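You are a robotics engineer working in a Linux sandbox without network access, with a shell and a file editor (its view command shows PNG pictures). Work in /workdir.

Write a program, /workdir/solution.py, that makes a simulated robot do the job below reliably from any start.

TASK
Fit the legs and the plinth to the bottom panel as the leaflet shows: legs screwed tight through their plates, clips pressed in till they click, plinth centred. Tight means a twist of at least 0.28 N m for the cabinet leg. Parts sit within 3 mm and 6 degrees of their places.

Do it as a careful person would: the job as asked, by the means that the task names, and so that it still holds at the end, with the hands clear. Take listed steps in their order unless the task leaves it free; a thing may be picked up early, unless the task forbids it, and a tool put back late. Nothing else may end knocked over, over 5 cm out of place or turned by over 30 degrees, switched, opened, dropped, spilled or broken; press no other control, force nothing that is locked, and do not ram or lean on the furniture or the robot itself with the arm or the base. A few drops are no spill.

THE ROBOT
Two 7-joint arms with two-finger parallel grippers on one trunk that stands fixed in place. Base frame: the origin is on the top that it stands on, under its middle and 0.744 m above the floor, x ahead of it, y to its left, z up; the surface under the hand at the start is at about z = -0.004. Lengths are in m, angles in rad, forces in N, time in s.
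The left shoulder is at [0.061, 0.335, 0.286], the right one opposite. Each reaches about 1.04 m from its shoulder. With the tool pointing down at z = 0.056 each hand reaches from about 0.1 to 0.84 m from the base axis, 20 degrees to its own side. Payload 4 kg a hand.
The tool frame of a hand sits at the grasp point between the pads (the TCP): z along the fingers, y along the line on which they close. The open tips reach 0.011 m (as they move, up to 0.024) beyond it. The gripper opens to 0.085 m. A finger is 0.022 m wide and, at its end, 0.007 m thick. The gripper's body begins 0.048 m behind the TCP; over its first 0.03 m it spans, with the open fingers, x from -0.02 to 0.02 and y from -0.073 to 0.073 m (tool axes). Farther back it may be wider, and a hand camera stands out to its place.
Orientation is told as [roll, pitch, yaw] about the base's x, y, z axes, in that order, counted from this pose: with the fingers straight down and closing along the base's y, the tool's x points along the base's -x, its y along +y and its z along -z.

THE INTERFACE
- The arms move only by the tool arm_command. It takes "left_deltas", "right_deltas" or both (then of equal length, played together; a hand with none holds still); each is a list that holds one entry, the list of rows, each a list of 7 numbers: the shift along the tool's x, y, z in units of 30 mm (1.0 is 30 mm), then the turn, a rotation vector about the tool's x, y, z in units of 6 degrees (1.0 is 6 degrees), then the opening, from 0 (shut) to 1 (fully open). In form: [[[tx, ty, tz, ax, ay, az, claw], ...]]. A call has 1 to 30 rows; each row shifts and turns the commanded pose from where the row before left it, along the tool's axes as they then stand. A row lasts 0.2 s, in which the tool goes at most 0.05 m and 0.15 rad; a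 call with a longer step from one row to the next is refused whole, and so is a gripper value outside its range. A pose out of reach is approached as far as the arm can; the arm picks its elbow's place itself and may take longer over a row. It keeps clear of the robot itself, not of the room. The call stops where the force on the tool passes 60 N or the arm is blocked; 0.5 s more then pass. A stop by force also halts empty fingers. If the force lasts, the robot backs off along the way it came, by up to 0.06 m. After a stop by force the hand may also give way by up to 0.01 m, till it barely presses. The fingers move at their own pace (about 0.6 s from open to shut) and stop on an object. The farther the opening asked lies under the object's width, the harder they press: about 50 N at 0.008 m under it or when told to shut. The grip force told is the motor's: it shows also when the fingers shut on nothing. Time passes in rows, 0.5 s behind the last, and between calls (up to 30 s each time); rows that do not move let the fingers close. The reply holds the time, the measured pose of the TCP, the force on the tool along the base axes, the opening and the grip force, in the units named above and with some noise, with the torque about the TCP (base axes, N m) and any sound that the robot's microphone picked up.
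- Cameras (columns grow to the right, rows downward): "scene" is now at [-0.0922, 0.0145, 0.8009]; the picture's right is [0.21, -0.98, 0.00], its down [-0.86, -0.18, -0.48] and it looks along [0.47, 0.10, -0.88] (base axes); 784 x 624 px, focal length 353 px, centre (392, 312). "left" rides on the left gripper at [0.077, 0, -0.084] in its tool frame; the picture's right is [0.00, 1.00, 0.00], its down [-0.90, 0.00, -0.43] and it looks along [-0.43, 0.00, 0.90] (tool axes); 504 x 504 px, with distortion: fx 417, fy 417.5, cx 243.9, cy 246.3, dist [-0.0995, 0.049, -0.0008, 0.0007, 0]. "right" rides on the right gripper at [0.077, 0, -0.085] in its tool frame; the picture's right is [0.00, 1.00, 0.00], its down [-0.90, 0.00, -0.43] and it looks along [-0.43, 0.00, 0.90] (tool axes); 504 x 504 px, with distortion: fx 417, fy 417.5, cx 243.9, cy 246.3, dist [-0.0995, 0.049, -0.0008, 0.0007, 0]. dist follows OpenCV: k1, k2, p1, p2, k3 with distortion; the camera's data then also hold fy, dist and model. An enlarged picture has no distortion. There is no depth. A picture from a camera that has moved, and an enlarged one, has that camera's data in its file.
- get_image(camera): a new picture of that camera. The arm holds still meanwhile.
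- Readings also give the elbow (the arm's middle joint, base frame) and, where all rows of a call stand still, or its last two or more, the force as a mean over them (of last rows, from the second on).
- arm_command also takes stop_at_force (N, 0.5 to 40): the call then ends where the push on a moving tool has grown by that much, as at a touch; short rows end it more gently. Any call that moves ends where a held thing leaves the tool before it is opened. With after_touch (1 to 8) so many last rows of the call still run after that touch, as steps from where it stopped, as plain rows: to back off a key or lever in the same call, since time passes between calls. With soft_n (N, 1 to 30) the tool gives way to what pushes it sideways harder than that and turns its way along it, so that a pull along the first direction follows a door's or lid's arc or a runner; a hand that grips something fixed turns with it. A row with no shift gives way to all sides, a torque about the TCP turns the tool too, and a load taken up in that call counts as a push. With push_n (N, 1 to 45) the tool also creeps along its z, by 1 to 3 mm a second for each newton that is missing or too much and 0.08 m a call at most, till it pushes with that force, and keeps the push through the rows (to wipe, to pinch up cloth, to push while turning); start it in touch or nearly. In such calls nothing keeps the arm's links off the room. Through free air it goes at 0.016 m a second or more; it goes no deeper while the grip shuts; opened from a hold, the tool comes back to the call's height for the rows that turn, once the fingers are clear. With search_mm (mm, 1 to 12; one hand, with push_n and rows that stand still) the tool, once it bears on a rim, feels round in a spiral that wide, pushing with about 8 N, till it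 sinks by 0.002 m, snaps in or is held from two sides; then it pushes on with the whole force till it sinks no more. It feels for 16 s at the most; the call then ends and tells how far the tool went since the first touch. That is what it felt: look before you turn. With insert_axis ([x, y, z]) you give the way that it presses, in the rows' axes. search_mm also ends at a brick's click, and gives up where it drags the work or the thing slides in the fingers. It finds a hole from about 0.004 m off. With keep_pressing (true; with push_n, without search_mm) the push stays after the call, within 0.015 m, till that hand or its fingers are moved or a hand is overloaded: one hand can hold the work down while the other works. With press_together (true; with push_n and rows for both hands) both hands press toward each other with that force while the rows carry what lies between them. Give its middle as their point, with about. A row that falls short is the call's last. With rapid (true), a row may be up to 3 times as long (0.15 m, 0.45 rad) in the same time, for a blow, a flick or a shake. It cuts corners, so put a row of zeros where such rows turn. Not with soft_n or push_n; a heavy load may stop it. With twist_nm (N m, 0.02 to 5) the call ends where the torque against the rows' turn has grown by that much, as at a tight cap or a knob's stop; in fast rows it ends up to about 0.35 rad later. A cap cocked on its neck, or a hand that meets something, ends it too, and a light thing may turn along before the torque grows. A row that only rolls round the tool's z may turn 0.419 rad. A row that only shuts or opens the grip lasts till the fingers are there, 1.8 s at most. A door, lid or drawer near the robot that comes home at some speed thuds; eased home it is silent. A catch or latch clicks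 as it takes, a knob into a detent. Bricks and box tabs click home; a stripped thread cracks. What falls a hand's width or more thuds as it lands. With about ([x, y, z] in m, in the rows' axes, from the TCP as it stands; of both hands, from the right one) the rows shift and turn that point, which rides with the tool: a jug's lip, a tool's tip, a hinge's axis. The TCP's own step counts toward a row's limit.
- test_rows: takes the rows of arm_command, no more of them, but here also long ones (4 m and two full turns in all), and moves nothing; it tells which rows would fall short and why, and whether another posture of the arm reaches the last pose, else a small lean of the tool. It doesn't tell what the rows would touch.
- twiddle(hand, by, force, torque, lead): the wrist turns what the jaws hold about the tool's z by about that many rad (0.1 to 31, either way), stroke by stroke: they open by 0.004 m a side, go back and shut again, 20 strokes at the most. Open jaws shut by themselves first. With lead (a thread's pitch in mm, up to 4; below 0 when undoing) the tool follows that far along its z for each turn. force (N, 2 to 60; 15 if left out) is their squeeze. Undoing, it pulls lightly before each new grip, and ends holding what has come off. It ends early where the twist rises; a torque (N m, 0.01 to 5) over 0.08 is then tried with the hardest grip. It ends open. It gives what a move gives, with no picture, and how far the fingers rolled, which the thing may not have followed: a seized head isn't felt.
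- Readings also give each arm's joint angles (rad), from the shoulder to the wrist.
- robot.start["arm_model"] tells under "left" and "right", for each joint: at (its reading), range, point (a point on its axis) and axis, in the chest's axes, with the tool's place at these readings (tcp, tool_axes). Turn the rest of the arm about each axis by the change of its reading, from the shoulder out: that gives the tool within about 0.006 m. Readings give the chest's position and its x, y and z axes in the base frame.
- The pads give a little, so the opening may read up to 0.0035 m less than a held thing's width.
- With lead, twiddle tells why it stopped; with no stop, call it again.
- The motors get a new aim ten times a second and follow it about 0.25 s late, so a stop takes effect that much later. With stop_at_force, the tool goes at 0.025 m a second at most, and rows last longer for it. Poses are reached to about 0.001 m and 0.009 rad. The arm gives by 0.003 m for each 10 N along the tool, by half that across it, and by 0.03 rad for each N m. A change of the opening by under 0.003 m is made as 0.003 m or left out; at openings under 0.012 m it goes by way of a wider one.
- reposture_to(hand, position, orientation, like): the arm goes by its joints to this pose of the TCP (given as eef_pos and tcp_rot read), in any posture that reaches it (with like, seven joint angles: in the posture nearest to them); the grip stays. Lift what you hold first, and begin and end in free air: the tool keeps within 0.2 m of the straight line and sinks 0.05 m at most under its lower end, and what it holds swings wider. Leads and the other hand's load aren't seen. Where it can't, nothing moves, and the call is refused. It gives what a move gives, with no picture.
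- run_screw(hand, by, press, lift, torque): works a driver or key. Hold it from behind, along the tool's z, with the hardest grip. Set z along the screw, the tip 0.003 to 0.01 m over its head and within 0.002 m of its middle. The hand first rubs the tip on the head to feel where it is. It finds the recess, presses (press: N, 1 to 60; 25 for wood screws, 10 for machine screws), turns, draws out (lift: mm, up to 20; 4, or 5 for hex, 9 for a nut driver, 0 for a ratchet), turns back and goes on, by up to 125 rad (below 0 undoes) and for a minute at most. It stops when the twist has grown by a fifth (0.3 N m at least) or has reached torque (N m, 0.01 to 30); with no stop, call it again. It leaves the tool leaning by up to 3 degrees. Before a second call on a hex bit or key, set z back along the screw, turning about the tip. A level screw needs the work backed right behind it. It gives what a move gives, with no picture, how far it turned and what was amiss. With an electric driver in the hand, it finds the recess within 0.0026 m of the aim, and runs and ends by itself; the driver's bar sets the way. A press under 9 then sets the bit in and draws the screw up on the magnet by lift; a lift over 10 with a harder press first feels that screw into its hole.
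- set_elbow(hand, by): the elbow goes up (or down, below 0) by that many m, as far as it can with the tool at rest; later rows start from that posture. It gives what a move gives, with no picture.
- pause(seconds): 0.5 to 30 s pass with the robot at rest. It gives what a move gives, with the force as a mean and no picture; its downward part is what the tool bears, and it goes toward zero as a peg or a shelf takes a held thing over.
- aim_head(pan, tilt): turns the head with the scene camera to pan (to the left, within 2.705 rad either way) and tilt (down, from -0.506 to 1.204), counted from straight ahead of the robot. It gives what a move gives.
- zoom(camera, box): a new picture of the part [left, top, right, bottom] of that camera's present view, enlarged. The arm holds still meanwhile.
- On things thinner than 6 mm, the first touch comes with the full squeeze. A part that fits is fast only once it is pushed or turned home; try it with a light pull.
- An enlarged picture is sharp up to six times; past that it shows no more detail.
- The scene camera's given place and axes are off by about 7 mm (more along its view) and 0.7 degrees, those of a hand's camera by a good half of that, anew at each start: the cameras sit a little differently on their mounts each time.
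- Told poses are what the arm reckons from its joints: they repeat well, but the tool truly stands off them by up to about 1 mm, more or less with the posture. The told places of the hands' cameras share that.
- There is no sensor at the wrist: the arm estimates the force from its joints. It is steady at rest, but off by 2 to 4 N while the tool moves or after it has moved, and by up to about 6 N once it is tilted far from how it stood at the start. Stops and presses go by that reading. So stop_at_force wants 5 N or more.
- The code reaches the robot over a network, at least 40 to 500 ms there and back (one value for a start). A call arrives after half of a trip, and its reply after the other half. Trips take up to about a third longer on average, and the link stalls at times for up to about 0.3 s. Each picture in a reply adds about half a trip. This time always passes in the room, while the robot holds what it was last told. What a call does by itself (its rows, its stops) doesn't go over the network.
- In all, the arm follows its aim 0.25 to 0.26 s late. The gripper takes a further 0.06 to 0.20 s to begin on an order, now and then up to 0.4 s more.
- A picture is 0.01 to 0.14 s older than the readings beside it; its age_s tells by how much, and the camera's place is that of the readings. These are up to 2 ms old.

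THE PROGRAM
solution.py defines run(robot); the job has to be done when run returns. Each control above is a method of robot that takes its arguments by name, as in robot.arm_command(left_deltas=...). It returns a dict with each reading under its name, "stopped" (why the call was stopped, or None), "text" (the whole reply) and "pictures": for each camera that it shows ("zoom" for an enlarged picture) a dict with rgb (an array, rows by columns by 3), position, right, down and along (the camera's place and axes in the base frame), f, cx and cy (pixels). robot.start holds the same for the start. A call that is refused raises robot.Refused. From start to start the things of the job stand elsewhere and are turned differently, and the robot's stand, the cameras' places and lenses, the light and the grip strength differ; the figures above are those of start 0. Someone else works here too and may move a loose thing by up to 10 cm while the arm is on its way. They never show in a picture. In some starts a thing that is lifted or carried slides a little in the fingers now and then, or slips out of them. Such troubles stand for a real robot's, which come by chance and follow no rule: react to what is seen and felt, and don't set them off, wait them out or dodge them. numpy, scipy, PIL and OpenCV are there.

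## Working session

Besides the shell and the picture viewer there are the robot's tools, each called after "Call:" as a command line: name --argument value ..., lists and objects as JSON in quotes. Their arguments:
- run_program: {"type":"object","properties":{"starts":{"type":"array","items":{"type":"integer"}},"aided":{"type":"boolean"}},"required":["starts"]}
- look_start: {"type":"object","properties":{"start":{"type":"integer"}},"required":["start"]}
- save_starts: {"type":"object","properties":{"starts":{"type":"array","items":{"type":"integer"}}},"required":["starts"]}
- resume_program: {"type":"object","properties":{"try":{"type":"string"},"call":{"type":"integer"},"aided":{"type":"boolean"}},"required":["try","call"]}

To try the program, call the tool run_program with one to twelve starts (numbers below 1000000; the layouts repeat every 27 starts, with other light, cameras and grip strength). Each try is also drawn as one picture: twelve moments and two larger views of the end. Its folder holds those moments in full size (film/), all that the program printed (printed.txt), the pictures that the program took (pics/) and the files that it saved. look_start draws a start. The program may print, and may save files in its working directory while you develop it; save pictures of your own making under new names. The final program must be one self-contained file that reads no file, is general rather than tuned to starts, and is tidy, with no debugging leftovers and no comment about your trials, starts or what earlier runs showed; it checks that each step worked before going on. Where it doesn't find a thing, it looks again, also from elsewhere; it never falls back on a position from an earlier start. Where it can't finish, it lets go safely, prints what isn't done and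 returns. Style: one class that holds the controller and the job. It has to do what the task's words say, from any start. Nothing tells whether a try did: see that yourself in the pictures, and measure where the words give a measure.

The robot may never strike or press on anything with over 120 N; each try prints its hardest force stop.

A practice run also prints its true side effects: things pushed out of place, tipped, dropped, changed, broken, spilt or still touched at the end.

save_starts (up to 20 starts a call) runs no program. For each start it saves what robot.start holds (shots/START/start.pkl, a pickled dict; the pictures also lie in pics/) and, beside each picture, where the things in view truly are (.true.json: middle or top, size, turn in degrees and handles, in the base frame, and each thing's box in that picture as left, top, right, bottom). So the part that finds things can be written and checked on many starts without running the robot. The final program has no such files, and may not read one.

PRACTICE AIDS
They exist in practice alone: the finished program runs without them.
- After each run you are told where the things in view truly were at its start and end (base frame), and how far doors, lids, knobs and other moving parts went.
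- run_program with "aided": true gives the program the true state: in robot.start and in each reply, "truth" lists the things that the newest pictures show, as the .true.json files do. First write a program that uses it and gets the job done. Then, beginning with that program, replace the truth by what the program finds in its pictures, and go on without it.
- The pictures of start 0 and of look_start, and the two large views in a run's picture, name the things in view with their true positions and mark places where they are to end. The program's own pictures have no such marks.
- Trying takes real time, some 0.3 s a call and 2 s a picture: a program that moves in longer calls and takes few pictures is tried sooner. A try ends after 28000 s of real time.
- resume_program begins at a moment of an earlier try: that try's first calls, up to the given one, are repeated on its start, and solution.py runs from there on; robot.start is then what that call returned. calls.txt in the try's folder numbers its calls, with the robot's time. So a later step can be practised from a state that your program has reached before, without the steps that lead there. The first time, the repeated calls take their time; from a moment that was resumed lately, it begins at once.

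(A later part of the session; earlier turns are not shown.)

```bash
cd /workdir && cat src/m_robot.py
```

```text
# ---------------------------------------------------------------- the robot and its job

HOVER = 0.075
PANEL_SHARE = 0.4
HELD_SHARE = 0.35
THREAD_TURN = 19.0
TIGHT = 0.48
FULL_PUSH = 50
CRAMPED = 0.14
STEREO_STEPS = np.array([(0, 0, 0), (0.12, -0.07, 0), (-0.07, -0.12, 0)])
SWINGS = np.array([0, 0.3, -0.3, 0.65, -0.65])
FOLDS = [(-0.15, 0, 1.75, 0, 1.4), (0.15, 0, 1.2, 0, 1.7), (0.12, 0, 0.5, 0, 1.0), (0.45, 0, 0.7, 0, 1.7)]


class PlinthBaseJob:
    """Drives the two arms through the leaflet's steps. A step that goes wrong raises RuntimeError."""

    def __init__(self, robot):
        self.robot = robot
        self.state = dict(robot.start)
        chest = shift(self.state["chest position"])
        self.arm = {hand: make_arm(self.state["arm_model"][hand], chest) for hand in HANDS}
        self.opening = dict.fromkeys(HANDS, FULL_OPENING)
        self.held = dict.fromkeys(HANDS)
        self.first = {camera: make_view(picture) for camera, picture in self.state["pictures"].items()}
        self.told_mount = {hand: inverse(self.tool(hand)) @ self.first[hand].pose for hand in HANDS}
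        self.mount = dict(self.told_mount)
        self.bench = None
        self.top = 0.0
        self.heights = np.full(MAP_SIZE, TALLEST, np.float32)
        self.things = []
        self.panel = None
        self.mirages = []
        self.clicks = 0
        self.mishaps = 0
        self.reviewed = set()
        self.random = np.random.default_rng(0)
        self.field = distance_field(self.heights)

    # ------------------------------------------------------------ readings and plain moves

    def call(self, name, **arguments):
        try:
            reply = getattr(self.robot, name)(**arguments)
        except self.robot.Refused as refusal:
            raise RuntimeError(f"{name} was refused: {refusal}") from None
        self.state.update(reply)
        self.clicks += any(word in str(reply.get("heard")) for word in ("snap", "click"))
        return reply

    def tool(self, hand):
        pose = shift(self.state[hand + "_eef_pos"])
        pose[:3, :3] = Rotation.from_euler("xyz", self.state[hand + "_tcp_rot"]).as_matrix()
        return pose @ FINGERS_DOWN

    def posture(self, hand):
        return np.array(self.state[hand + "_joint angles"])

    def gap(self, hand):
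        return self.state[hand + "_opening"]

    def force(self, hand):
        return np.array(self.state[hand + "_force"])

    def follow(self, hand, poses, **options):
        """Take the tool through the poses, one in each row; returns why it was stopped, if so."""
        claw = min(self.opening[hand] / FULL_OPENING, 1.0)
        rows = [[*map(float, place_of(step) / 0.03), *map(float, turn_of(step) / np.radians(6)), float(claw)]
                for step in inverse(np.array([self.tool(hand), *poses[:-1]])) @ poses]
        for first in range(0, len(rows), 30):
            reply = self.call("arm_command", **{hand + "_deltas": [rows[first:first + 30]]}, **options)
            if reply["stopped"]:
                return reply["stopped"]
        return None

    def line(self, hand, goal, pace=0.04, **options):
        """Go straight to a tool pose, by at most pace a row."""
        start = self.tool(hand)
        change = inverse(start) @ goal
        count = int(max(length(place_of(change)) / pace, length(turn_of(change)) / 0.13)) + 1
        share = np.linspace(0, 1, count + 1)[1:]
        return self.follow(hand, start @ shift(share[:, None] * place_of(change)) @ turn(turn_of(change), share), **options)

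    def glide(self, hand, goal, pace=0.04):
        """A straight move through free air."""
        stopped = self.line(hand, goal, pace)
        if stopped:
            raise RuntimeError(stopped)

    def grip(self, hand, opening):
        self.opening[hand] = min(opening, FULL_OPENING)
        self.follow(hand, [self.tool(hand)])

    # ------------------------------------------------------------ keeping clear

    def map_obstacles(self, *without):
        heights = self.heights.copy()
        for arm in self.arm.values():
            stamp(heights, SHAPES["column foot"], shift(arm.points[0] * [1, 1, 0]))
        for part in self.things:
            if not any(part is other for other in without):
                stamp(heights, SHAPES[part.kind], shift(-self.top * Z) @ part.pose)
        self.field = distance_field(heights)

    def moving_balls(self, hand, postures, balls):
        places, tools = forward(self.arm[hand], postures)
        return np.concatenate([link_balls(places), carried_balls(balls, tools)], 1)

    def body_balls(self, hand):
        return self.moving_balls(hand, self.posture(hand)[None], self.load_balls(hand))[0]

    def load_balls(self, hand):
        """Balls in the tool's frame for the hand as it is now, with what it holds."""
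        balls, held = hand_balls(self.gap(hand)), self.held[hand]
        if held is None:
            return balls
        shape = SHAPES[held.kind]
        skin = apply(held.pose, shape.edge[::4] if held.kind == "plinth" else shape.skin[:60])
        return np.vstack([balls, np.c_[skin, np.full(len(skin), 0.0101 if held.kind == "plinth" else 0.005)]])

    def room_gap(self, balls):
        """For each set of balls (n, m, 4) the least gap to the wall, the mast and the things on the bench."""
        things = field_gap(self.field, balls - [0, 0, self.top, 0])
        wall = self.bench.back - 0.015 - balls[..., :3] @ self.bench.way - balls[..., 3]
        over = balls[..., 2] - self.top - balls[..., 3]
        over = np.where(balls[..., 3] < 0.0045, (over - 0.001) * 10, over)
        return np.minimum(np.minimum(np.minimum(things, wall), over).min(1), ball_gap(balls, MAST_BALLS))

    def hand_gap(self, balls, poses):
        """For each tool pose, the least gap that the hand keeps to all that stands fixed."""
        columns, gaps = np.vstack([column_balls(arm) for arm in self.arm.values()]), []
        for batch in np.array_split(poses, len(poses) // 500 + 1):
            placed, guard = carried_balls(balls, batch), carried_balls(GUARD_BALLS, batch)
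            gaps.append(np.min([self.room_gap(placed), ball_gap(placed, columns), 2 * ball_gap(guard, columns)], 0))
        return np.concatenate(gaps)

    def arm_gap(self, hand, postures, balls=None):
        """The least gap that the arm keeps in each posture; with balls, also the hand, and to the other arm."""
        other = other_hand(hand)
        places, tools = forward(self.arm[hand], postures)
        links = link_balls(places)
        wrist = np.c_[places[:, 5], np.full(len(places), 0.07)][:, None]
        gap = np.minimum(self.room_gap(links[:, 1:]),
                         ball_gap(np.concatenate([links, wrist], 1), column_balls(self.arm[other], 0.4)))
        if balls is None:
            return gap
        if self.held[hand]:
            gap = np.minimum(gap, (place_of(tools) @ self.bench.way - self.bench.front) / 4)
        moving = np.concatenate([links, carried_balls(balls, tools)], 1)
        return np.minimum(np.minimum(gap, self.hand_gap(balls, tools)), ball_gap(moving, self.body_balls(other)) - 0.02)

    def best_posture(self, hand, paths):
        """For tool paths (n, k, 4, 4): the posture to begin each in, and its cost (infinite where there is none)."""
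        count, stops = paths.shape[:2]
        poses = np.broadcast_to(paths[:, None], (count, len(SWINGS), stops, 4, 4)).reshape(-1, 4, 4)
        angles, room = solve_posture(self.arm[hand], poses, np.tile(np.repeat(SWINGS, stops), count))
        angles, room = angles.reshape(-1, stops, 7), room.reshape(-1, stops).min(1)
        fine = (room > 0.03) & (np.abs(np.diff(angles, axis=1)).max((1, 2), initial=0) < 1.0)
        cost = np.full(len(angles), np.inf)
        if fine.any():
            gap = self.arm_gap(hand, angles[fine].reshape(-1, 7)).reshape(-1, stops).min(1)
            straight_wrist = (0.35 - np.abs(angles[fine, :, 5]).min(1)).clip(0)
            cost[fine] = (np.where(gap > 0.012, 40 * (0.045 - gap).clip(0), np.inf) + 6 * (0.25 - room[fine]).clip(0)
                          + 3 * straight_wrist)
        cost = cost.reshape(count, -1) + np.abs(SWINGS) + self.doubt(len(SWINGS))
        best = cost.argmin(1)
        return angles.reshape(count, -1, stops, 7)[np.arange(count), best, 0], cost.min(1) + self.doubt(count) + self.doubt()

    def doubt(self, count=None):
        """Chance costs that grow with the mishaps in a row, so that another way gets its turn."""
        return 0.7 * min(self.mishaps, 4) * self.random.uniform(size=count)

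    def effort(self, hand, postures):
        return 0.15 * np.abs(postures - self.posture(hand)).max(-1)

    def route(self, hand, goal):
        """Postures that lead to the goal by clear, straight joint moves; none if there is no way."""
        arm, start, balls = self.arm[hand], self.posture(hand), self.load_balls(hand)
        random, nodes = self.random, [start, goal]
        for end in (start, goal):
            for height in (0.06, 0.14, 0.25, 0.36):
                raised = shift(height * Z) @ forward(arm, end[None])[1]
                options = solve_posture(arm, np.repeat(raised, len(SWINGS), 0), SWINGS)[0]
                nodes.append(options[length(options - end).argmin()])
        for share in random.uniform(0, 1, 120):
            node = start + (goal - start) * (share + random.normal(0, 0.25, 7)).clip(0, 1)
            nodes.append(node + random.normal([0, -0.4, 0, 0, 0, 0, 0], [0.3, 0.3, 0.1, 0.35, 0.3, 0.4, 0.1]))
        nodes = np.array(nodes).clip(arm.low + 0.01, arm.high - 0.01)
        gaps = self.arm_gap(hand, nodes, balls)
        if gaps[1] < 0:
            return []
        keep = (gaps > 0.03) | (np.arange(len(nodes)) < 2)
        nodes, gaps = nodes[keep], gaps[keep]
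        apart = np.abs(nodes[:, None] - nodes[None])
        costs, cleared = apart.max(2) + 0.1 * apart.sum(2) + 0.4, set()
        for _ in range(400):
            before = dijkstra(costs, indices=0, return_predecessors=True)[1]
            if before[1] < 0:
                break
            chain = [1]
            while chain[0] != 0:
                chain.insert(0, before[chain[0]])
            for a, b in zip(chain, chain[1:]):
                if (a, b) not in cleared:
                    way = np.linspace(nodes[a], nodes[b], int(apart[a, b].max() / 0.04) + 3)
                    gone = np.linspace(0, apart[a, b].max(), len(way))
                    wanted = np.minimum(gaps[a] + 0.04 * gone, gaps[b] + 0.04 * gone[::-1]).clip(None, 0.024) - 0.004
                    if (self.arm_gap(hand, way, balls) < wanted).any():
                        costs[a, b] = costs[b, a] = np.inf
                        break
                    cleared.add((a, b))
            else:
                return list(nodes[chain[1:]])
        return []

    def swing_to(self, hand, goal):
        """A straight joint move, in halves where the tool would stray far from a straight line or it is refused."""
        start = self.posture(hand)
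        poses = forward(self.arm[hand], np.linspace(start, goal, 21))[1]
        path = place_of(poses)
        stray = length(path - np.linspace(path[0], path[-1], 21)).max()
        if stray < 0.16 and path[:, 2].min() > path[[0, -1], 2].min() - 0.035:
            angles = Rotation.from_matrix((poses[-1] @ FINGERS_DOWN)[:3, :3]).as_euler("xyz")
            try:
                stopped = self.call("reposture_to", hand=hand, position=path[-1].tolist(), orientation=angles.tolist(),
                                    like=goal.tolist())["stopped"]
            except RuntimeError:
                if np.abs(goal - start).max() < 0.5:
                    raise
            else:
                if stopped:
                    raise RuntimeError(stopped)
                return
        self.swing_to(hand, (start + goal) / 2)
        self.swing_to(hand, goal)

    def travel(self, hand, goal):
        nodes = self.route(hand, goal)
        for node in nodes:
            self.swing_to(hand, node)
        return bool(nodes)

    def make_room(self, hand, wanted):
        """Fold the arm away from the balls, with as little travel as will do."""
        arm, now = self.arm[hand], self.posture(hand)
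        options = np.array([[bearing, *fold, 0] for bearing in np.arange(-2.8, 2.9, 0.2) for fold in FOLDS]) * arm.sense
        options[:, 6] = now[6].clip(-2.5, 2.5)
        balls = self.load_balls(hand)
        options = np.vstack([now, options[self.arm_gap(hand, options, balls) > 0.035]])
        apart = ball_gap(self.moving_balls(hand, options, balls[balls[:, 3] > 0.01]), wanted[wanted[:, 3] > 0.01])
        cost = np.abs(options - now).max(1) + 12 * (0.2 - apart).clip(0) + 4 * (apart < 0.05)
        for goal in options[np.argsort(cost)[:6]]:
            if np.abs(goal - now).max() < 0.1 or self.travel(hand, goal):
                return

    def go(self, hand, goal):
        """Bring the arm to a posture; the other one gives way first if it stands anywhere near."""
        moving = self.moving_balls(hand, np.linspace(self.posture(hand), goal, 12), self.load_balls(hand))
        gaps = ball_gap(moving, self.body_balls(other_hand(hand)))
        if gaps[3:].min() < 0.05 or gaps[-1] < 0.14:
            self.make_room(other_hand(hand), np.vstack(moving))
        if not self.travel(hand, goal):
            raise RuntimeError(f"no clear way for the {hand} arm")

    # ------------------------------------------------------------ looking

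    def robot_balls(self, camera):
        """The balls of the robot that may hide something from a camera, but for those of its own hand."""
        balls = [MAST_BALLS[:-1] if camera == "scene" else MAST_BALLS]
        for hand in HANDS:
            links = link_balls(forward(self.arm[hand], self.posture(hand)[None])[0])[0]
            balls += [column_balls(self.arm[hand]), links if hand == camera else self.body_balls(hand)]
        return np.vstack(balls)

    def look(self, camera, points=None):
        """A picture, enlarged round the points if there are any, with what the robot hides marked blind."""
        size = self.first[camera].size
        low, high = np.zeros(2), size
        if points is not None:
            lens = SimpleNamespace(pose=self.tool(camera) @ self.mount[camera], f=0.98 * self.first[camera].f,
                                   centre=self.first[camera].centre)
            pixels = project(lens, points).clip(0, size)
            side = min(max(np.ptp(pixels, axis=0).max() + 30, 110), size.min())
            low = ((pixels.min(0) + pixels.max(0) - side) / 2).clip(0, size - side)
            high = low + side
        picture = self.call("zoom", camera=camera, box=[int(v) for v in (*low, *high)])["pictures"]["zoom"]
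        if camera == "scene":
            view = make_view(picture)
        else:
            view = make_view(picture, inverse(self.told_mount[camera]) @ self.mount[camera])
            view.tool = view.pose @ inverse(self.mount[camera])
            for corners in finger_blocks(self.gap(camera)):
                hide(view, apply(view.tool, corners))
        hide_balls(view, self.robot_balls(camera))
        return view

    def calibrate(self, hand):
        """Find how the hand's camera truly sits, from where it sees the finger pads."""
        self.grip(hand, 0.06)
        pads, tool = make_pads(self.gap(hand)), self.tool(hand)
        view = self.look(hand)
        view.blind[:] = 0
        index, _, normals, _ = drawn_edges(pads, view.tool, view)
        shifts = grid(0.012, 0.012, 0.016, step=0.0012) @ view.pose[:3, :3].T
        scores = score_shifts(edge_maps(scaled(view.colour, 0.4)), 0.4, view, apply(view.tool, pads.edge[index]),
                              direction_layers(normals), shifts)
        slack = np.diag([0.004 ** -2] * 3 + [0.015 ** -2] * 3)
        fits = [fit_pose(pads, guess, [view], (2, 1.5, 1, 0.7, 0.7), slack)
                for guess in shift(shifts[np.argsort(-scores)[:8]]) @ view.tool]
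        pose = max(fits, key=lambda fit: fit[1])[0]
        self.mount[hand] = inverse(pose) @ view.pose
        views = [self.look(hand, apply(tool, corners)) for corners in pads.pieces]
        for view in views:
            view.blind[:] = 0
        pose, share = fit_pose(pads, views[0].tool, views, (0.8, 0.6, 0.4, 0.3, 0.25, 0.25), slack)
        self.mount[hand] = inverse(pose) @ views[0].pose
        self.grip(hand, FULL_OPENING)
        return share

    def find_wall(self):
        views = []
        for pan in (-0.9, 0.0, 0.9):
            self.call("aim_head", pan=pan, tilt=1.15)
            views.append(self.look("scene"))
        self.bench = find_bench(views)

    def find_viewpoint(self, target, distance):
        """The hand and posture that put a camera most nearly over the target, with room to shift about."""
        leans = [(0, 0)] + list(itertools.product((0.2, 0.4, 0.65), np.arange(8) * np.pi / 4))
        lean, bearing, roll = np.array([(*pair, r) for pair in leans for r in np.arange(12) * np.pi / 6]).T
        cameras = (shift(target) @ turn(Z, bearing) @ turn(Y, lean) @ turn(Z, roll - bearing) @ shift(distance * Z)
                   @ turn(X, np.pi - 0.08))
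        sight = target + np.linspace(0.15, 1, 12)[:, None] * (place_of(cameras) - target)[:, None]
        sight = np.concatenate([sight, np.full(sight.shape[:2] + (1,), 0.02)], -1)
        fixed = np.vstack([MAST_BALLS] + [column_balls(arm) for arm in self.arm.values()])
        hidden = (np.minimum(field_gap(self.field, sight[:, 2:] - [0, 0, self.top, 0]).min(1), ball_gap(sight, fixed)) < 0)
        options = []
        for hand in HANDS:
            paths = cameras[:, None] @ shift(STEREO_STEPS * distance) @ inverse(self.mount[hand])
            gap = self.hand_gap(hand_balls(FULL_OPENING), paths.reshape(-1, 4, 4)).reshape(len(paths), -1).min(1)
            clear = np.flatnonzero(gap > 0.02)
            if len(clear):
                postures, cost = self.best_posture(hand, paths[clear])
                cost += 2 * lean[clear] + 5 * hidden[clear] + length(target - self.arm[hand].points[0])
                cost += 1.7 * self.effort(hand, postures) + 3 * bool(self.held[hand])
                options.append((cost.min(), hand, postures[cost.argmin()]))
        cost, hand, posture = min(options, key=lambda option: option[0], default=(np.inf, None, None))
        if cost == np.inf:
            raise RuntimeError("no camera can be brought over that place")
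        return hand, posture

    def scan(self, target, distance):
        hand, posture = self.find_viewpoint(target, distance)
        self.go(hand, posture)
        if self.opening[hand] < FULL_OPENING and self.held[hand] is None:
            self.grip(hand, FULL_OPENING)
        camera = self.tool(hand) @ self.mount[hand]
        views = [self.look(hand)]
        for step in STEREO_STEPS[1:] * distance:
            self.glide(hand, camera @ shift(step) @ inverse(self.mount[hand]))
            views.append(self.look(hand))
        return views

    def survey(self, centre, half, distance):
        """Scan the bench on either side of a point, each time where the most is still unseen."""
        spots = grid(half, 0.35, 0, step=0.025) @ [self.bench.along, self.bench.way, Z]
        spots += (centre @ self.bench.along) * self.bench.along + (self.bench.back - 0.385) * self.bench.way
        nearness = np.exp(-(length(spots[:, None] - spots) / (0.4 * distance)) ** 4)
        unseen, target = np.ones(len(spots)), centre
        while (nearness @ unseen).max() > 80 * distance ** 2:
            target = spots[(nearness @ unseen * (1 - 0.3 * length(spots - target))).argmax()]
            unseen[length(spots - target) < 0.08] = 0
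            nearness[length(spots - target) < 0.1] = 0
            try:
                views = self.scan(target + 0.03 * Z, distance)
            except RuntimeError:
                continue
            unseen[in_sight(views[0], project(views[0], spots), 12)] = 0
            yield views
```

```bash
cd /workdir && cat src/f_find.py src/c_vision.py
```

```text
# ---------------------------------------------------------------- finding things

LEVEL = ((0.02, 0.02, 0.02), (1e-4, 1e-4, 0.4))
SLIDING = ((0.004, 0.004, 1e-5), (1e-4, 1e-4, 0.04))
NEARLY = ((0.002, 0.002, 0.002), (0.04, 0.04, 0.04))
SHOVES = shift(grid(0.0041, 0.0041, 0, step=0.004))
SLIPS = np.vstack([shift(grid(0.0061, 0, 0.0061, step=0.003)), turn(Y, [-0.5, -0.3, -0.12, 0.12, 0.3, 0.5])])
SLIDES = np.vstack(shift(grid(0.0101, 0, 0.0101, step=0.005))[:, None] @ turn(Y, [-0.25, 0, 0.25]))
SPINS = turn(Z, [-0.3, -0.16, -0.07, 0.07, 0.16, 0.3])
RESTING = {
    "plate": [turn(X, 0), turn(X, 0.44), turn(X, -0.44), turn(Y, -0.44)],
    "leg": [turn(Y, 1.45), turn(Y, 1.75), turn(Y, 0), turn(Y, np.pi)],
    "clip": [turn(X, np.pi / 2), turn(Y, np.pi / 2), turn(X, np.pi), turn(X, 0), turn(X, 1.9), turn(X, 0.8)],
}


def make_thing(kind, pose, merit=1.0, share=1.0):
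    """A thing on the bench. Once it is put in, seat is its pose in the panel's frame; once it holds, it is fast."""
    return SimpleNamespace(kind=kind, pose=pose, share=share, merit=merit, seat=None, fast=False, tries=0, turned=0.0, pressed=0)


def slack_in(frame, shifts, turns):
    """The slack for fitting a pose, from how far it may shift and turn along the axes that it is given in."""
    axes = np.kron(np.eye(2), frame[:3, :3])
    return axes.T @ np.diag(np.r_[shifts, turns] ** -2.0) @ axes


def middle_of(shape):
    return (shape.corners.min(0) + shape.corners.max(0)) / 2


def middle(thing):
    return place_of(thing.pose, middle_of(SHAPES[thing.kind]))


def seen_share(view, shape, pose):
    return in_sight(view, project(view, apply(pose, shape.skin))).mean()


def find_board(kind, lying, views, points, bench, top, taken):
    """A box that lies on the bench, by the outline of its upper face in the views and the points at its height."""
    shape, cell = SHAPES[kind], 0.003
    corners = apply(lying, shape.corners)
    half, height = np.ptp(corners, axis=0)[:2] / 2, top + np.ptp(corners[:, 2])
    frame = (shift(points.mean(0) @ bench.along * bench.along + (bench.back - BENCH_DEPTH / 2) * bench.way + height * Z)
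             @ turn(Z, heading(bench.way)) @ shift([-140 * cell, -270 * cell, 0]))
    spots = apply(frame, np.moveaxis(np.mgrid[:280, :540, :1], 0, -1)[:, :, 0] * cell)
    evidence, count = 0, 0.3
    for view in views:
        pixels = project(view, spots)
        seen = cv2.erode(in_sight(view, pixels).astype(np.float32), np.ones((5, 5)))
        evidence += seen * edge_maps(sample(cv2.GaussianBlur(view.colour, (0, 0), 1), pixels))
        count += seen
    local = apply(inverse(frame), points)
    filled = np.histogramdd(local, (np.arange(281) * cell, np.arange(541) * cell, (-0.016, 0.016, 0.035, 0.1)))[0]
    filled = cv2.blur((filled > 0).astype(np.float32), (13, 13))
    evidence *= np.where(filled[..., 0] > 0.06, 1, 0.6) * (filled[..., 2] < 0.2) / count
    for thing in taken:
        local = apply(inverse(thing.pose), spots)[..., :2]
        evidence[:, (np.abs(local) < SHAPES[thing.kind].corners.max(0)[:2] + 0.005).all(-1)] = 0
    evidence = np.pad(evidence, ((0, 0), (66, 66), (66, 66)))
    rim = np.array([[(s, t), (1, 0)] if first else [(t, s), (0, 1)]
                    for first in (0, 1) for s in (-1, 1) for t in np.linspace(-0.95, 0.95, int(half[first] / 0.01) + 3)])
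    best, yaws = np.zeros(spots.shape[:2]), np.zeros(spots.shape[:2])
    for yaw in np.arange(150) * np.pi / 150:
        axes = turn(Z, yaw)[:2, :2].T
        offsets = (rim[:, 0] * half @ axes / cell).round().astype(int) + 66
        score = sum(evidence[layer, i:i + best.shape[0], j:j + best.shape[1]]
                    for (i, j), layer in zip(offsets, direction_layers((rim[:, 1] @ axes)[:, ::-1]))) / len(rim)
        yaws, best = np.where(score > best, yaw, yaws), np.maximum(score, best)
    peak = np.unravel_index(best.argmax(), best.shape)
    upper = (corners.min(0) + corners.max(0)) / 2 + np.ptp(corners[:, 2]) / 2 * Z
    pose = shift(spots[peak]) @ turn(Z, yaws[peak] + heading(bench.way)) @ shift(-upper) @ lying
    useful = sorted(views, key=lambda view: -seen_share(view, shape, pose))[:8]
    return make_thing(kind, fit_pose(shape, pose, useful, (6, 4, 3, 3), slack_in(pose, *LEVEL))[0], best.max())


def face_panel(pose, views):
    """The panel's pose, turned half round if the clips' holes are on its other side."""
    holes = np.array(PANEL_HOLES)[-4:, :3] * 1e-3
    poses, depth = pose @ turn(Z, [0, np.pi]), 0
    for view in views:
        dips = cv2.dilate(cv2.morphologyEx(view.colour[..., 0], cv2.MORPH_BLACKHAT, np.ones((9, 9))), np.ones((5, 5)))
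        pixels = project(view, apply(poses, holes))
        depth += (sample(dips, pixels).clip(0, 0.3) * in_sight(view, pixels)).sum(1)
    return poses[depth.argmax()]


def colour_maps(view):
    """How well each pixel suits a dark, a red and a metal surface, against the bench's own colour."""
    bright, red, yellow = cv2.split(cv2.GaussianBlur(view.colour, (0, 0), 1.0))
    warm = (red + yellow > 0.35) & (view.blind == 0)
    bench = np.median(view.colour[warm][::7], axis=0) if warm.mean() > 0.03 else np.array([4.8, 0.35, 0.35])
    plain = ((0.62 - (red + yellow) / (bench[1] + bench[2])) / 0.25).clip(0, 1) * (red + yellow > -0.45)
    dark = ((bench[0] + 0.35 - bright) / 0.4).clip(0, 1)
    ruddy = ((red - 0.6 * yellow - max(bench[1] - 0.6 * bench[2], 0.08) - 0.12) / 0.15).clip(0, 1)
    return np.array([plain * dark, ruddy, plain], np.float32)


def rate_part(shape, pose, views):
    """How well the pictures' colours suit a part in that pose, and cease to at its outline."""
    rates = []
    for view in views:
        eye = place_of(inverse(pose) @ view.pose)
        index = np.flatnonzero(((eye - shape.skin) * shape.outward).sum(1) > 0)
        index = index[~crossed(shape.solids, shape.skin[index], eye)]
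        pixels = project(view, apply(pose, shape.skin[index]))
        index, pixels = index[in_sight(view, pixels)], pixels[in_sight(view, pixels)].round().astype(int)
        if len(index) > 20:
            inner = silhouette(view, shape, pose, 0.002)
            outer = silhouette(view, shape, pose, 0.007) & ~inner & (view.blind == 0)
            beyond = view.suits[shape.colour.min()][outer]
            rates.append(view.suits[shape.colour[index], pixels[:, 1], pixels[:, 0]].mean() - beyond.sum() / (len(beyond) + 1))
    return np.mean(rates) if rates else 0.0


def silhouette(view, shape, pose, margin):
    mask = np.zeros(view.blind.shape, np.uint8)
    width = int(2 * margin * view.f / length(place_of(pose) - place_of(view.pose))) + 1
    for corners in shape.pieces:
        hull = cv2.convexHull(project(view, apply(pose, corners)).clip(-9999, 9999).round().astype(np.int32))
        cv2.fillConvexPoly(mask, hull, 1)
        cv2.polylines(mask, [hull], True, 1, min(width, 200))
    return mask > 0


def guess_poses(kind, view, spot, top):
    """The poses of a part at rest near the spot that suit one picture best, with their scores."""
    shape, reach, side = SHAPES[kind], 18, 75
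    zoom = length(spot - place_of(view.pose)) / view.f / (0.0011 if kind == "clip" else 0.0019)
    centre = project(view, spot)
    pixels = centre + np.moveaxis(np.mgrid[-side:side + 1, -side:side + 1][::-1], 0, -1) / zoom
    blind = ~in_sight(view, pixels)
    maps = np.concatenate([edge_maps(sample(cv2.GaussianBlur(view.colour, (0, 0), 0.4 / zoom), pixels)),
                           [sample(suits, pixels) for suits in view.suits]])
    maps[:, blind] = 0.3
    windows = np.lib.stride_tricks.sliding_window_view(maps, (2 * reach + 1,) * 2, (1, 2))
    guesses = []
    for lying in RESTING[kind]:
        round_about = kind == "leg" and abs(lying[2, 2]) > 0.9
        found = []
        for yaw in np.linspace(0, 2 * np.pi, 1 if round_about else 40 if kind == "leg" else 24, endpoint=False):
            pose = turn(Z, yaw) @ lying @ shift(-shape.skin.mean(0))
            height = top + 0.003 - apply(pose, shape.corners)[:, 2].min()
            placed = shift(back_project(view, centre, height)) @ pose
            eye = place_of(inverse(placed) @ view.pose)
            edges = visible_edges(shape, eye)[::2]
            skin = np.flatnonzero((unit(eye - shape.skin) * shape.outward).sum(1) > 0.3)[:50]
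            at = project(view, apply(placed, np.vstack([shape.edge[edges], shape.skin[skin]])))
            along = project(view, apply(placed, shape.edge[edges] + shape.along[edges])) - at[:len(edges)]
            layers = np.r_[direction_layers(along[:, ::-1] * [1, -1]), 8 + shape.colour[skin]]
            column, row = (((at - centre) * zoom).round().astype(int) + side - reach).clip(0, 2 * (side - reach)).T
            weights = np.r_[np.full(len(edges), 1 / len(edges)), np.full(len(skin), 0.6 / len(skin))]
            scores = np.tensordot(weights.astype(np.float32), windows[layers, row, column], 1)
            offset = np.array(np.unravel_index(scores.argmax(), scores.shape))[::-1] - reach
            found.append((scores.max(), shift(back_project(view, centre + offset / zoom, height)) @ pose))
        peaks = [found[k] for k in range(len(found)) if found[k][0] >= max(found[k - 1][0], found[(k + 1) % len(found)][0])]
        usual = 0.1 if lying is RESTING[kind][0] else 0
        guesses += [(score + usual, pose) for score, pose in sorted(peaks, key=lambda guess: -guess[0])[:2]]
    return sorted(guesses, key=lambda guess: -guess[0])


def settle_depth(shape, pose, views):
    """Slide a guess along the first view's line of sight to where the other views see the part."""
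    sight = unit(place_of(views[0].pose) - place_of(pose))
    shifts = np.arange(-0.012, 0.05, 0.003)[:, None] * sight
    scores = -0.5 * length(shifts)
    for view in views[1:]:
        index, _, normals, _ = drawn_edges(shape, pose, view)
        if len(index) > 20:
            scores += score_shifts(view.edges, view.zoom, view, apply(pose, shape.edge[index]), direction_layers(normals), shifts)
    return shift(shifts[scores.argmax()]) @ pose


def fit_part(kind, pose, views, rough=4.0):
    shape = SHAPES[kind]
    pose, share = fit_pose(shape, pose, views, np.geomspace(rough, 0.8, 6))
    seen = min(1, 0.3 + np.mean([seen_share(view, shape, pose) for view in views]))
    return make_thing(kind, pose, (share + 0.5 * rate_part(shape, pose, views)) * seen, share)


def refit(kind, before, nudges, views, slack):
    """The best fit to close views, starting from the pose under each of the nudges; and its share of the edges."""
    def fit(guess, spans=(3, 2, 1.5, 1.5)):
        return fit_pose(SHAPES[kind], guess, views, spans, slack_in(guess, *slack))

    pose, share = fit(before)
    for _ in range(3):
        best = max(map(fit, nudges @ pose), key=lambda found: found[1] - 3 * length(place_of(found[0] - pose)))
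        if best[1] < share + 0.02:
            break
        pose, share = best
    pose = fit(pose, (1, 0.7, 0.6, 0.6))[0]
    if kind == "plinth":
        # Its long edges do not tell where it is along its length.
        pose = pose @ shift(place_of(inverse(pose) @ before) * X)
    return pose, share


def fit_ends(pose, views):
    """The plinth's pose, slid along its length to where its ends are seen; and the share of their edges."""
    ends = ends_of(SHAPES["plinth"])
    found, share = max((fit_pose(ends, guess, views, (3, 2, 1.5, 1.5), slack_in(guess, *SLIDING))
                        for guess in pose @ shift(grid(0.05, 0, 0, step=0.003))), key=lambda fit: fit[1])
    found = fit_pose(ends, found, views, (1, 1, 1), slack_in(found, *SLIDING))[0]
    return pose @ shift(place_of(inverse(pose) @ found) * X), share


def polish(part, views):
    """Fit the part again from poses round the one found, for as long as that gives a better fit."""
    for _ in range(3):
        pivot, sight = middle(part), unit(middle(part) - place_of(views[0].pose))
        nudges = [*turn(np.vstack([np.eye(3), -np.eye(3)]), np.full(6, 0.2)), shift(0.008 * sight), shift(-0.008 * sight)]
        best = max((fit_part(part.kind, shift(pivot) @ nudge @ shift(-pivot) @ part.pose, views, 3) for nudge in nudges),
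                   key=lambda other: other.merit)
        if best.merit < part.merit + 0.015:
            break
        part = best
    return part


def prepared(view):
    """The view with the maps that the search for parts needs."""
    zoom = min(1.0, place_of(view.pose)[2] / view.f / 0.0012)
    return SimpleNamespace(**vars(view), zoom=zoom, suits=colour_maps(view), edges=edge_maps(scaled(view.colour, zoom)))


def part_near(kinds, spot, views, top, tries):
    guesses = sorted([(*guess, kind) for kind in kinds for guess in guess_poses(kind, views[0], spot, top)[:tries - 1]],
                     key=lambda guess: -guess[0])
    return max((fit_part(kind, settle_depth(SHAPES[kind], pose, views), views) for _, pose, kind in guesses[:tries]),
               key=lambda part: part.merit)


def find_parts(views, known, barred, top):
    """The small parts in a scan that are not yet known, but for where the height map barred hides the bench."""
    view, found = views[0], []
    pixels = np.moveaxis(np.indices(view.blind.shape)[::-1], 0, -1)[::4, ::4]
    hidden = sum(barred[cell_of(back_project(view, pixels, top + z))] > z for z in np.arange(0, 0.2, 0.03))
    free = (view.blind == 0) & (cv2.resize(hidden.astype(np.uint8), view.size) == 0)
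    plain = view.suits[METAL]
    for thing in known:
        covered = silhouette(view, SHAPES[thing.kind], thing.pose, 0.005)
        if thing.kind == "panel" or "holder" in thing.kind:
            plain = np.where(covered, view.suits[DARK], plain)
        elif thing.kind != "rest":
            free &= ~covered
    scale = view.f / (place_of(view.pose)[2] - top)
    for suits, kinds, width in ((view.suits[RED], ("clip",), 0.02), (plain, ("plate", "leg"), 0.034)):
        left = suits * free
        for _ in range(9):
            blobs = cv2.GaussianBlur(left, (0, 0), 0.35 * width * scale, borderType=cv2.BORDER_CONSTANT)
            _, most, _, pixel = cv2.minMaxLoc(blobs)
            if most < 0.33:
                break
            part = part_near(kinds, back_project(view, pixel, top + 0.02), views, top, 4)
            cv2.circle(left, pixel, int(0.7 * width * scale), 0, -1)
            if part.share > 0.3 and part.merit > 0.4:
                left[silhouette(view, SHAPES[part.kind], part.pose, 0.004)] = 0
                found.append(part)
    return found


# ---------------------------------------------------------------- pictures

def make_view(picture, correction=np.eye(4)):
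    """A picture with its camera's pose, and its colours as brightness, redness and yellowness."""
    pose = shift(picture["position"])
    pose[:3, :3] = Rotation.from_matrix(np.c_[picture["right"], picture["down"], picture["along"]]).as_matrix()
    mix = np.array([[0.3, 0.4, 0.3], [1, -1, 0], [0, 1, -1]], np.float32)
    colour = cv2.transform(np.log(np.asarray(picture["rgb"], np.float32) + 10), mix)
    soft = cv2.GaussianBlur(colour, (0, 0), 0.7) * np.float32([0.9, 1.5, 1.1])
    return SimpleNamespace(rgb=picture["rgb"], colour=colour, soft=soft, pose=pose @ correction, f=picture["f"],
                           centre=np.array([picture["cx"], picture["cy"]]) - 0.5,
                           size=np.array(colour.shape[1::-1]), blind=np.zeros(colour.shape[:2], np.uint8))


def project(view, points):
    local = (points - view.pose[:3, 3]) @ view.pose[:3, :3]
    return local[..., :2] / np.maximum(local[..., 2:], 1e-3) * view.f + view.centre


def back_project(view, pixels, height):
    """Where the rays through the pixels meet the level plane at that height."""
    flat = (np.asarray(pixels, float) - view.centre) / view.f
    rays = np.concatenate([flat, np.ones_like(flat[..., :1])], -1) @ view.pose[:3, :3].T
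    eye = view.pose[:3, 3]
    return eye + rays * ((height - eye[2]) / np.minimum(rays[..., 2], -1e-3))[..., None]


def in_sight(view, pixels, border=2):
    ok = ((pixels > border) & (pixels < view.size - 1 - border)).all(-1)
    index = np.where(ok[..., None], pixels, 0).round().astype(int)
    return ok & (view.blind[index[..., 1], index[..., 0]] == 0)


def hide(view, corners):
    """Mark the part of the picture that a convex body hides."""
    local = apply(inverse(view.pose), corners)
    pixels = local[:, :2] / np.maximum(local[:, 2], 0.05 * length(local))[:, None] * view.f + view.centre
    cv2.fillConvexPoly(view.blind, cv2.convexHull(pixels.round().astype(np.int32)), 1)


def hide_balls(view, balls):
    ring = lathe([(1, 0)], sides=16)
    for ball in balls:
        sight = ball[:3] - place_of(view.pose)
        if sight @ view.pose[:3, 2] > 0.3 * length(sight) and length(sight) > 1.2 * ball[3]:
            across = unit(np.cross(sight, view.pose[:3, 0]))
            axes = np.array([across, np.cross(unit(sight), across), unit(sight)])
            hide(view, ball[:3] + (1.08 * ball[3] + 0.004) * ring @ axes)


def sample(image, pixels):
    pixels = np.asarray(pixels, np.float32)
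    return cv2.remap(image, pixels, None, cv2.INTER_LINEAR, borderMode=cv2.BORDER_REPLICATE)


def visible_edges(shape, eye):
    """The numbers of the edge points that an eye (in the shape's frame) sees."""
    sight = eye - shape.edge
    front1, front2 = (sight * shape.n1).sum(1) > 0, (sight * shape.n2).sum(1) > 0
    index = np.flatnonzero((front1 != front2) | (front1 & shape.sharp))
    return index[~crossed(shape.solids, shape.edge[index], eye)]


def drawn_edges(shape, pose, view):
    """The shape's edge points in a picture: numbers, pixels, normals, and whether they are on the outline."""
    eye = place_of(inverse(pose) @ view.pose)
    index = visible_edges(shape, eye)
    index = index[in_sight(view, project(view, apply(pose, shape.edge[index])))]
    points = shape.edge[index]
    pixels = project(view, apply(pose, points))
    along = unit(project(view, apply(pose, points + 0.1 * shape.along[index])) - pixels)
    sight = unit(points - eye)
    side = 4e-4 * unit(np.cross(sight, shape.along[index]))
    outline = ~(crossed(shape.solids, points + side + 0.4 * sight, eye)
                & crossed(shape.solids, points - side + 0.4 * sight, eye))
    return index, pixels, along[:, ::-1] * [1, -1], outline


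def find_edges(image, pixels, normals, reach):
    """For each pixel the offset along its normal to the best sharp edge within reach, and that edge's contrast."""
    steps = np.arange(-int(reach / 0.5) - 7, int(reach / 0.5) + 8) * 0.6
    line = pixels[:, None] + steps[:, None] * normals[:, None]
    aside = (normals[:, ::-1] * [1, -1])[:, None]
    profile = sum(sample(image, line + k * aside) for k in (-2.4, -0.8, 0.8, 2.4)) / 4
    change = profile[:, 4:] - profile[:, :-4]
    around = ((change[:, 8:] + change[:, :-8]) * unit(change[:, 4:-4])).sum(2) / 2
    size, steps = length(change[:, 4:-4]), steps[7:-7]
    peak = (size[:, 1:-1] >= size[:, :-2]) & (size[:, 1:-1] >= size[:, 2:])
    contrast = peak * (size - around.clip(0) - 0.025).clip(0)[:, 1:-1]
    rows, best = np.arange(len(pixels)), (contrast / (contrast + 0.15) * np.exp(-(steps / reach) ** 2)).argmax(1)
    a, b, c = (size[rows, best + k] for k in range(3))
    return steps[best] + 0.3 * ((a - c) / np.minimum(a - 2 * b + c, -1e-9)).clip(-1, 1), contrast[rows, best]


def fit_pose(shape, pose, views, spans=(4, 3, 2, 1.2, 0.8, 0.6), slack=None):
    """Draw the shape's edges on to those in the pictures, looking as far as the spans (mm) say.

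    slack is the 6x6 stiffness that ties the pose (shift and turn in its own frame) to the first guess.
    Returns the pose and the share of the edges that were found in place.
    """
    guess = pose
    slack = np.diag([0.02 ** -2] * 3 + [0.4 ** -2] * 3) if slack is None else slack
    share = 0.0
    for span in np.array(spans) * 1e-3:
        off = inverse(guess) @ pose
        matrix, vector = slack.copy(), -slack @ np.r_[place_of(off), turn_of(off)]
        found = total = 0.0
        for view in views:
            index, pixels, normals, outline = drawn_edges(shape, pose, view)
            if len(index) < 8:
                continue
            points = shape.edge[index]
            scale = view.f / length(apply(pose, points) - place_of(view.pose)).mean()
            reach = max(span * scale, 2.5)
            offset, contrast = find_edges(view.soft, pixels, normals, reach)
            worth = np.where(outline, 1.0, 0.5)
            trust = contrast ** 2 / (contrast ** 2 + 0.04 ** 2) / (1 + (offset / (0.4 * reach)) ** 2) ** 2
            moves = [np.broadcast_to(axis, points.shape) for axis in np.eye(3)] + [np.cross(axis, points) for axis in np.eye(3)]
            slopes = np.stack([((project(view, apply(pose, points + 1e-5 * move)) - pixels) * normals).sum(1) * 1e5
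                               for move in moves], 1)
            weighted = slopes.T * worth * trust / reach ** 2
            matrix += weighted @ slopes
            vector += weighted @ offset
            found, total = found + worth @ trust, total + worth.sum()
        if total == 0:
            return guess, 0.0
        step = np.linalg.solve(matrix, vector)
        pose, share = pose @ shift(step[:3]) @ turn(step[3:]), found / max(total, 40)
    return pose, share


def scaled(image, zoom):
    return cv2.resize(image, None, fx=zoom, fy=zoom, interpolation=cv2.INTER_AREA)


def edge_maps(image):
    """For eight directions, how near each pixel is to an edge across it."""
    image = (image - 0.8 * cv2.GaussianBlur(image, (0, 0), 2)) * np.float32([1.3, 2.2, 1.6])
    across, down = (cv2.Sobel(image, cv2.CV_32F, k, 1 - k, scale=0.25) for k in (1, 0))
    cosine, sine = (across ** 2 - down ** 2).sum(2), (2 * across * down).sum(2)
    power = np.hypot(cosine, sine) + 1e-9
    maps = []
    for angle in np.arange(8) * np.pi / 4:
        agree = ((cosine * np.cos(angle) + sine * np.sin(angle)) / power).clip(0) ** 2
        spread = cv2.dilate((agree * power / (power + 0.12 ** 2)).astype(np.float32), np.ones((3, 3)))
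        maps.append(cv2.GaussianBlur(spread, (0, 0), 0.8))
    return np.array(maps)


def score_shifts(maps, zoom, view, points, layers, shifts):
    """For each shift of the points, the mean of the maps' values under them."""
    pixels = (project(view, points.astype(np.float32) + shifts[:, None].astype(np.float32)) + 0.5) * zoom
    column, row = np.moveaxis(pixels.astype(int), -1, 0)
    return maps[layers, row.clip(0, maps.shape[1] - 1), column.clip(0, maps.shape[2] - 1)].mean(1)


def direction_layers(normals):
    return np.round(heading(normals) * 8 / np.pi).astype(int) % 8


def grid(*spans, step):
    """Shifts in steps, up to each span either way."""
    return block(*[np.arange(-(span // step), span // step + 1) * step for span in spans])
```

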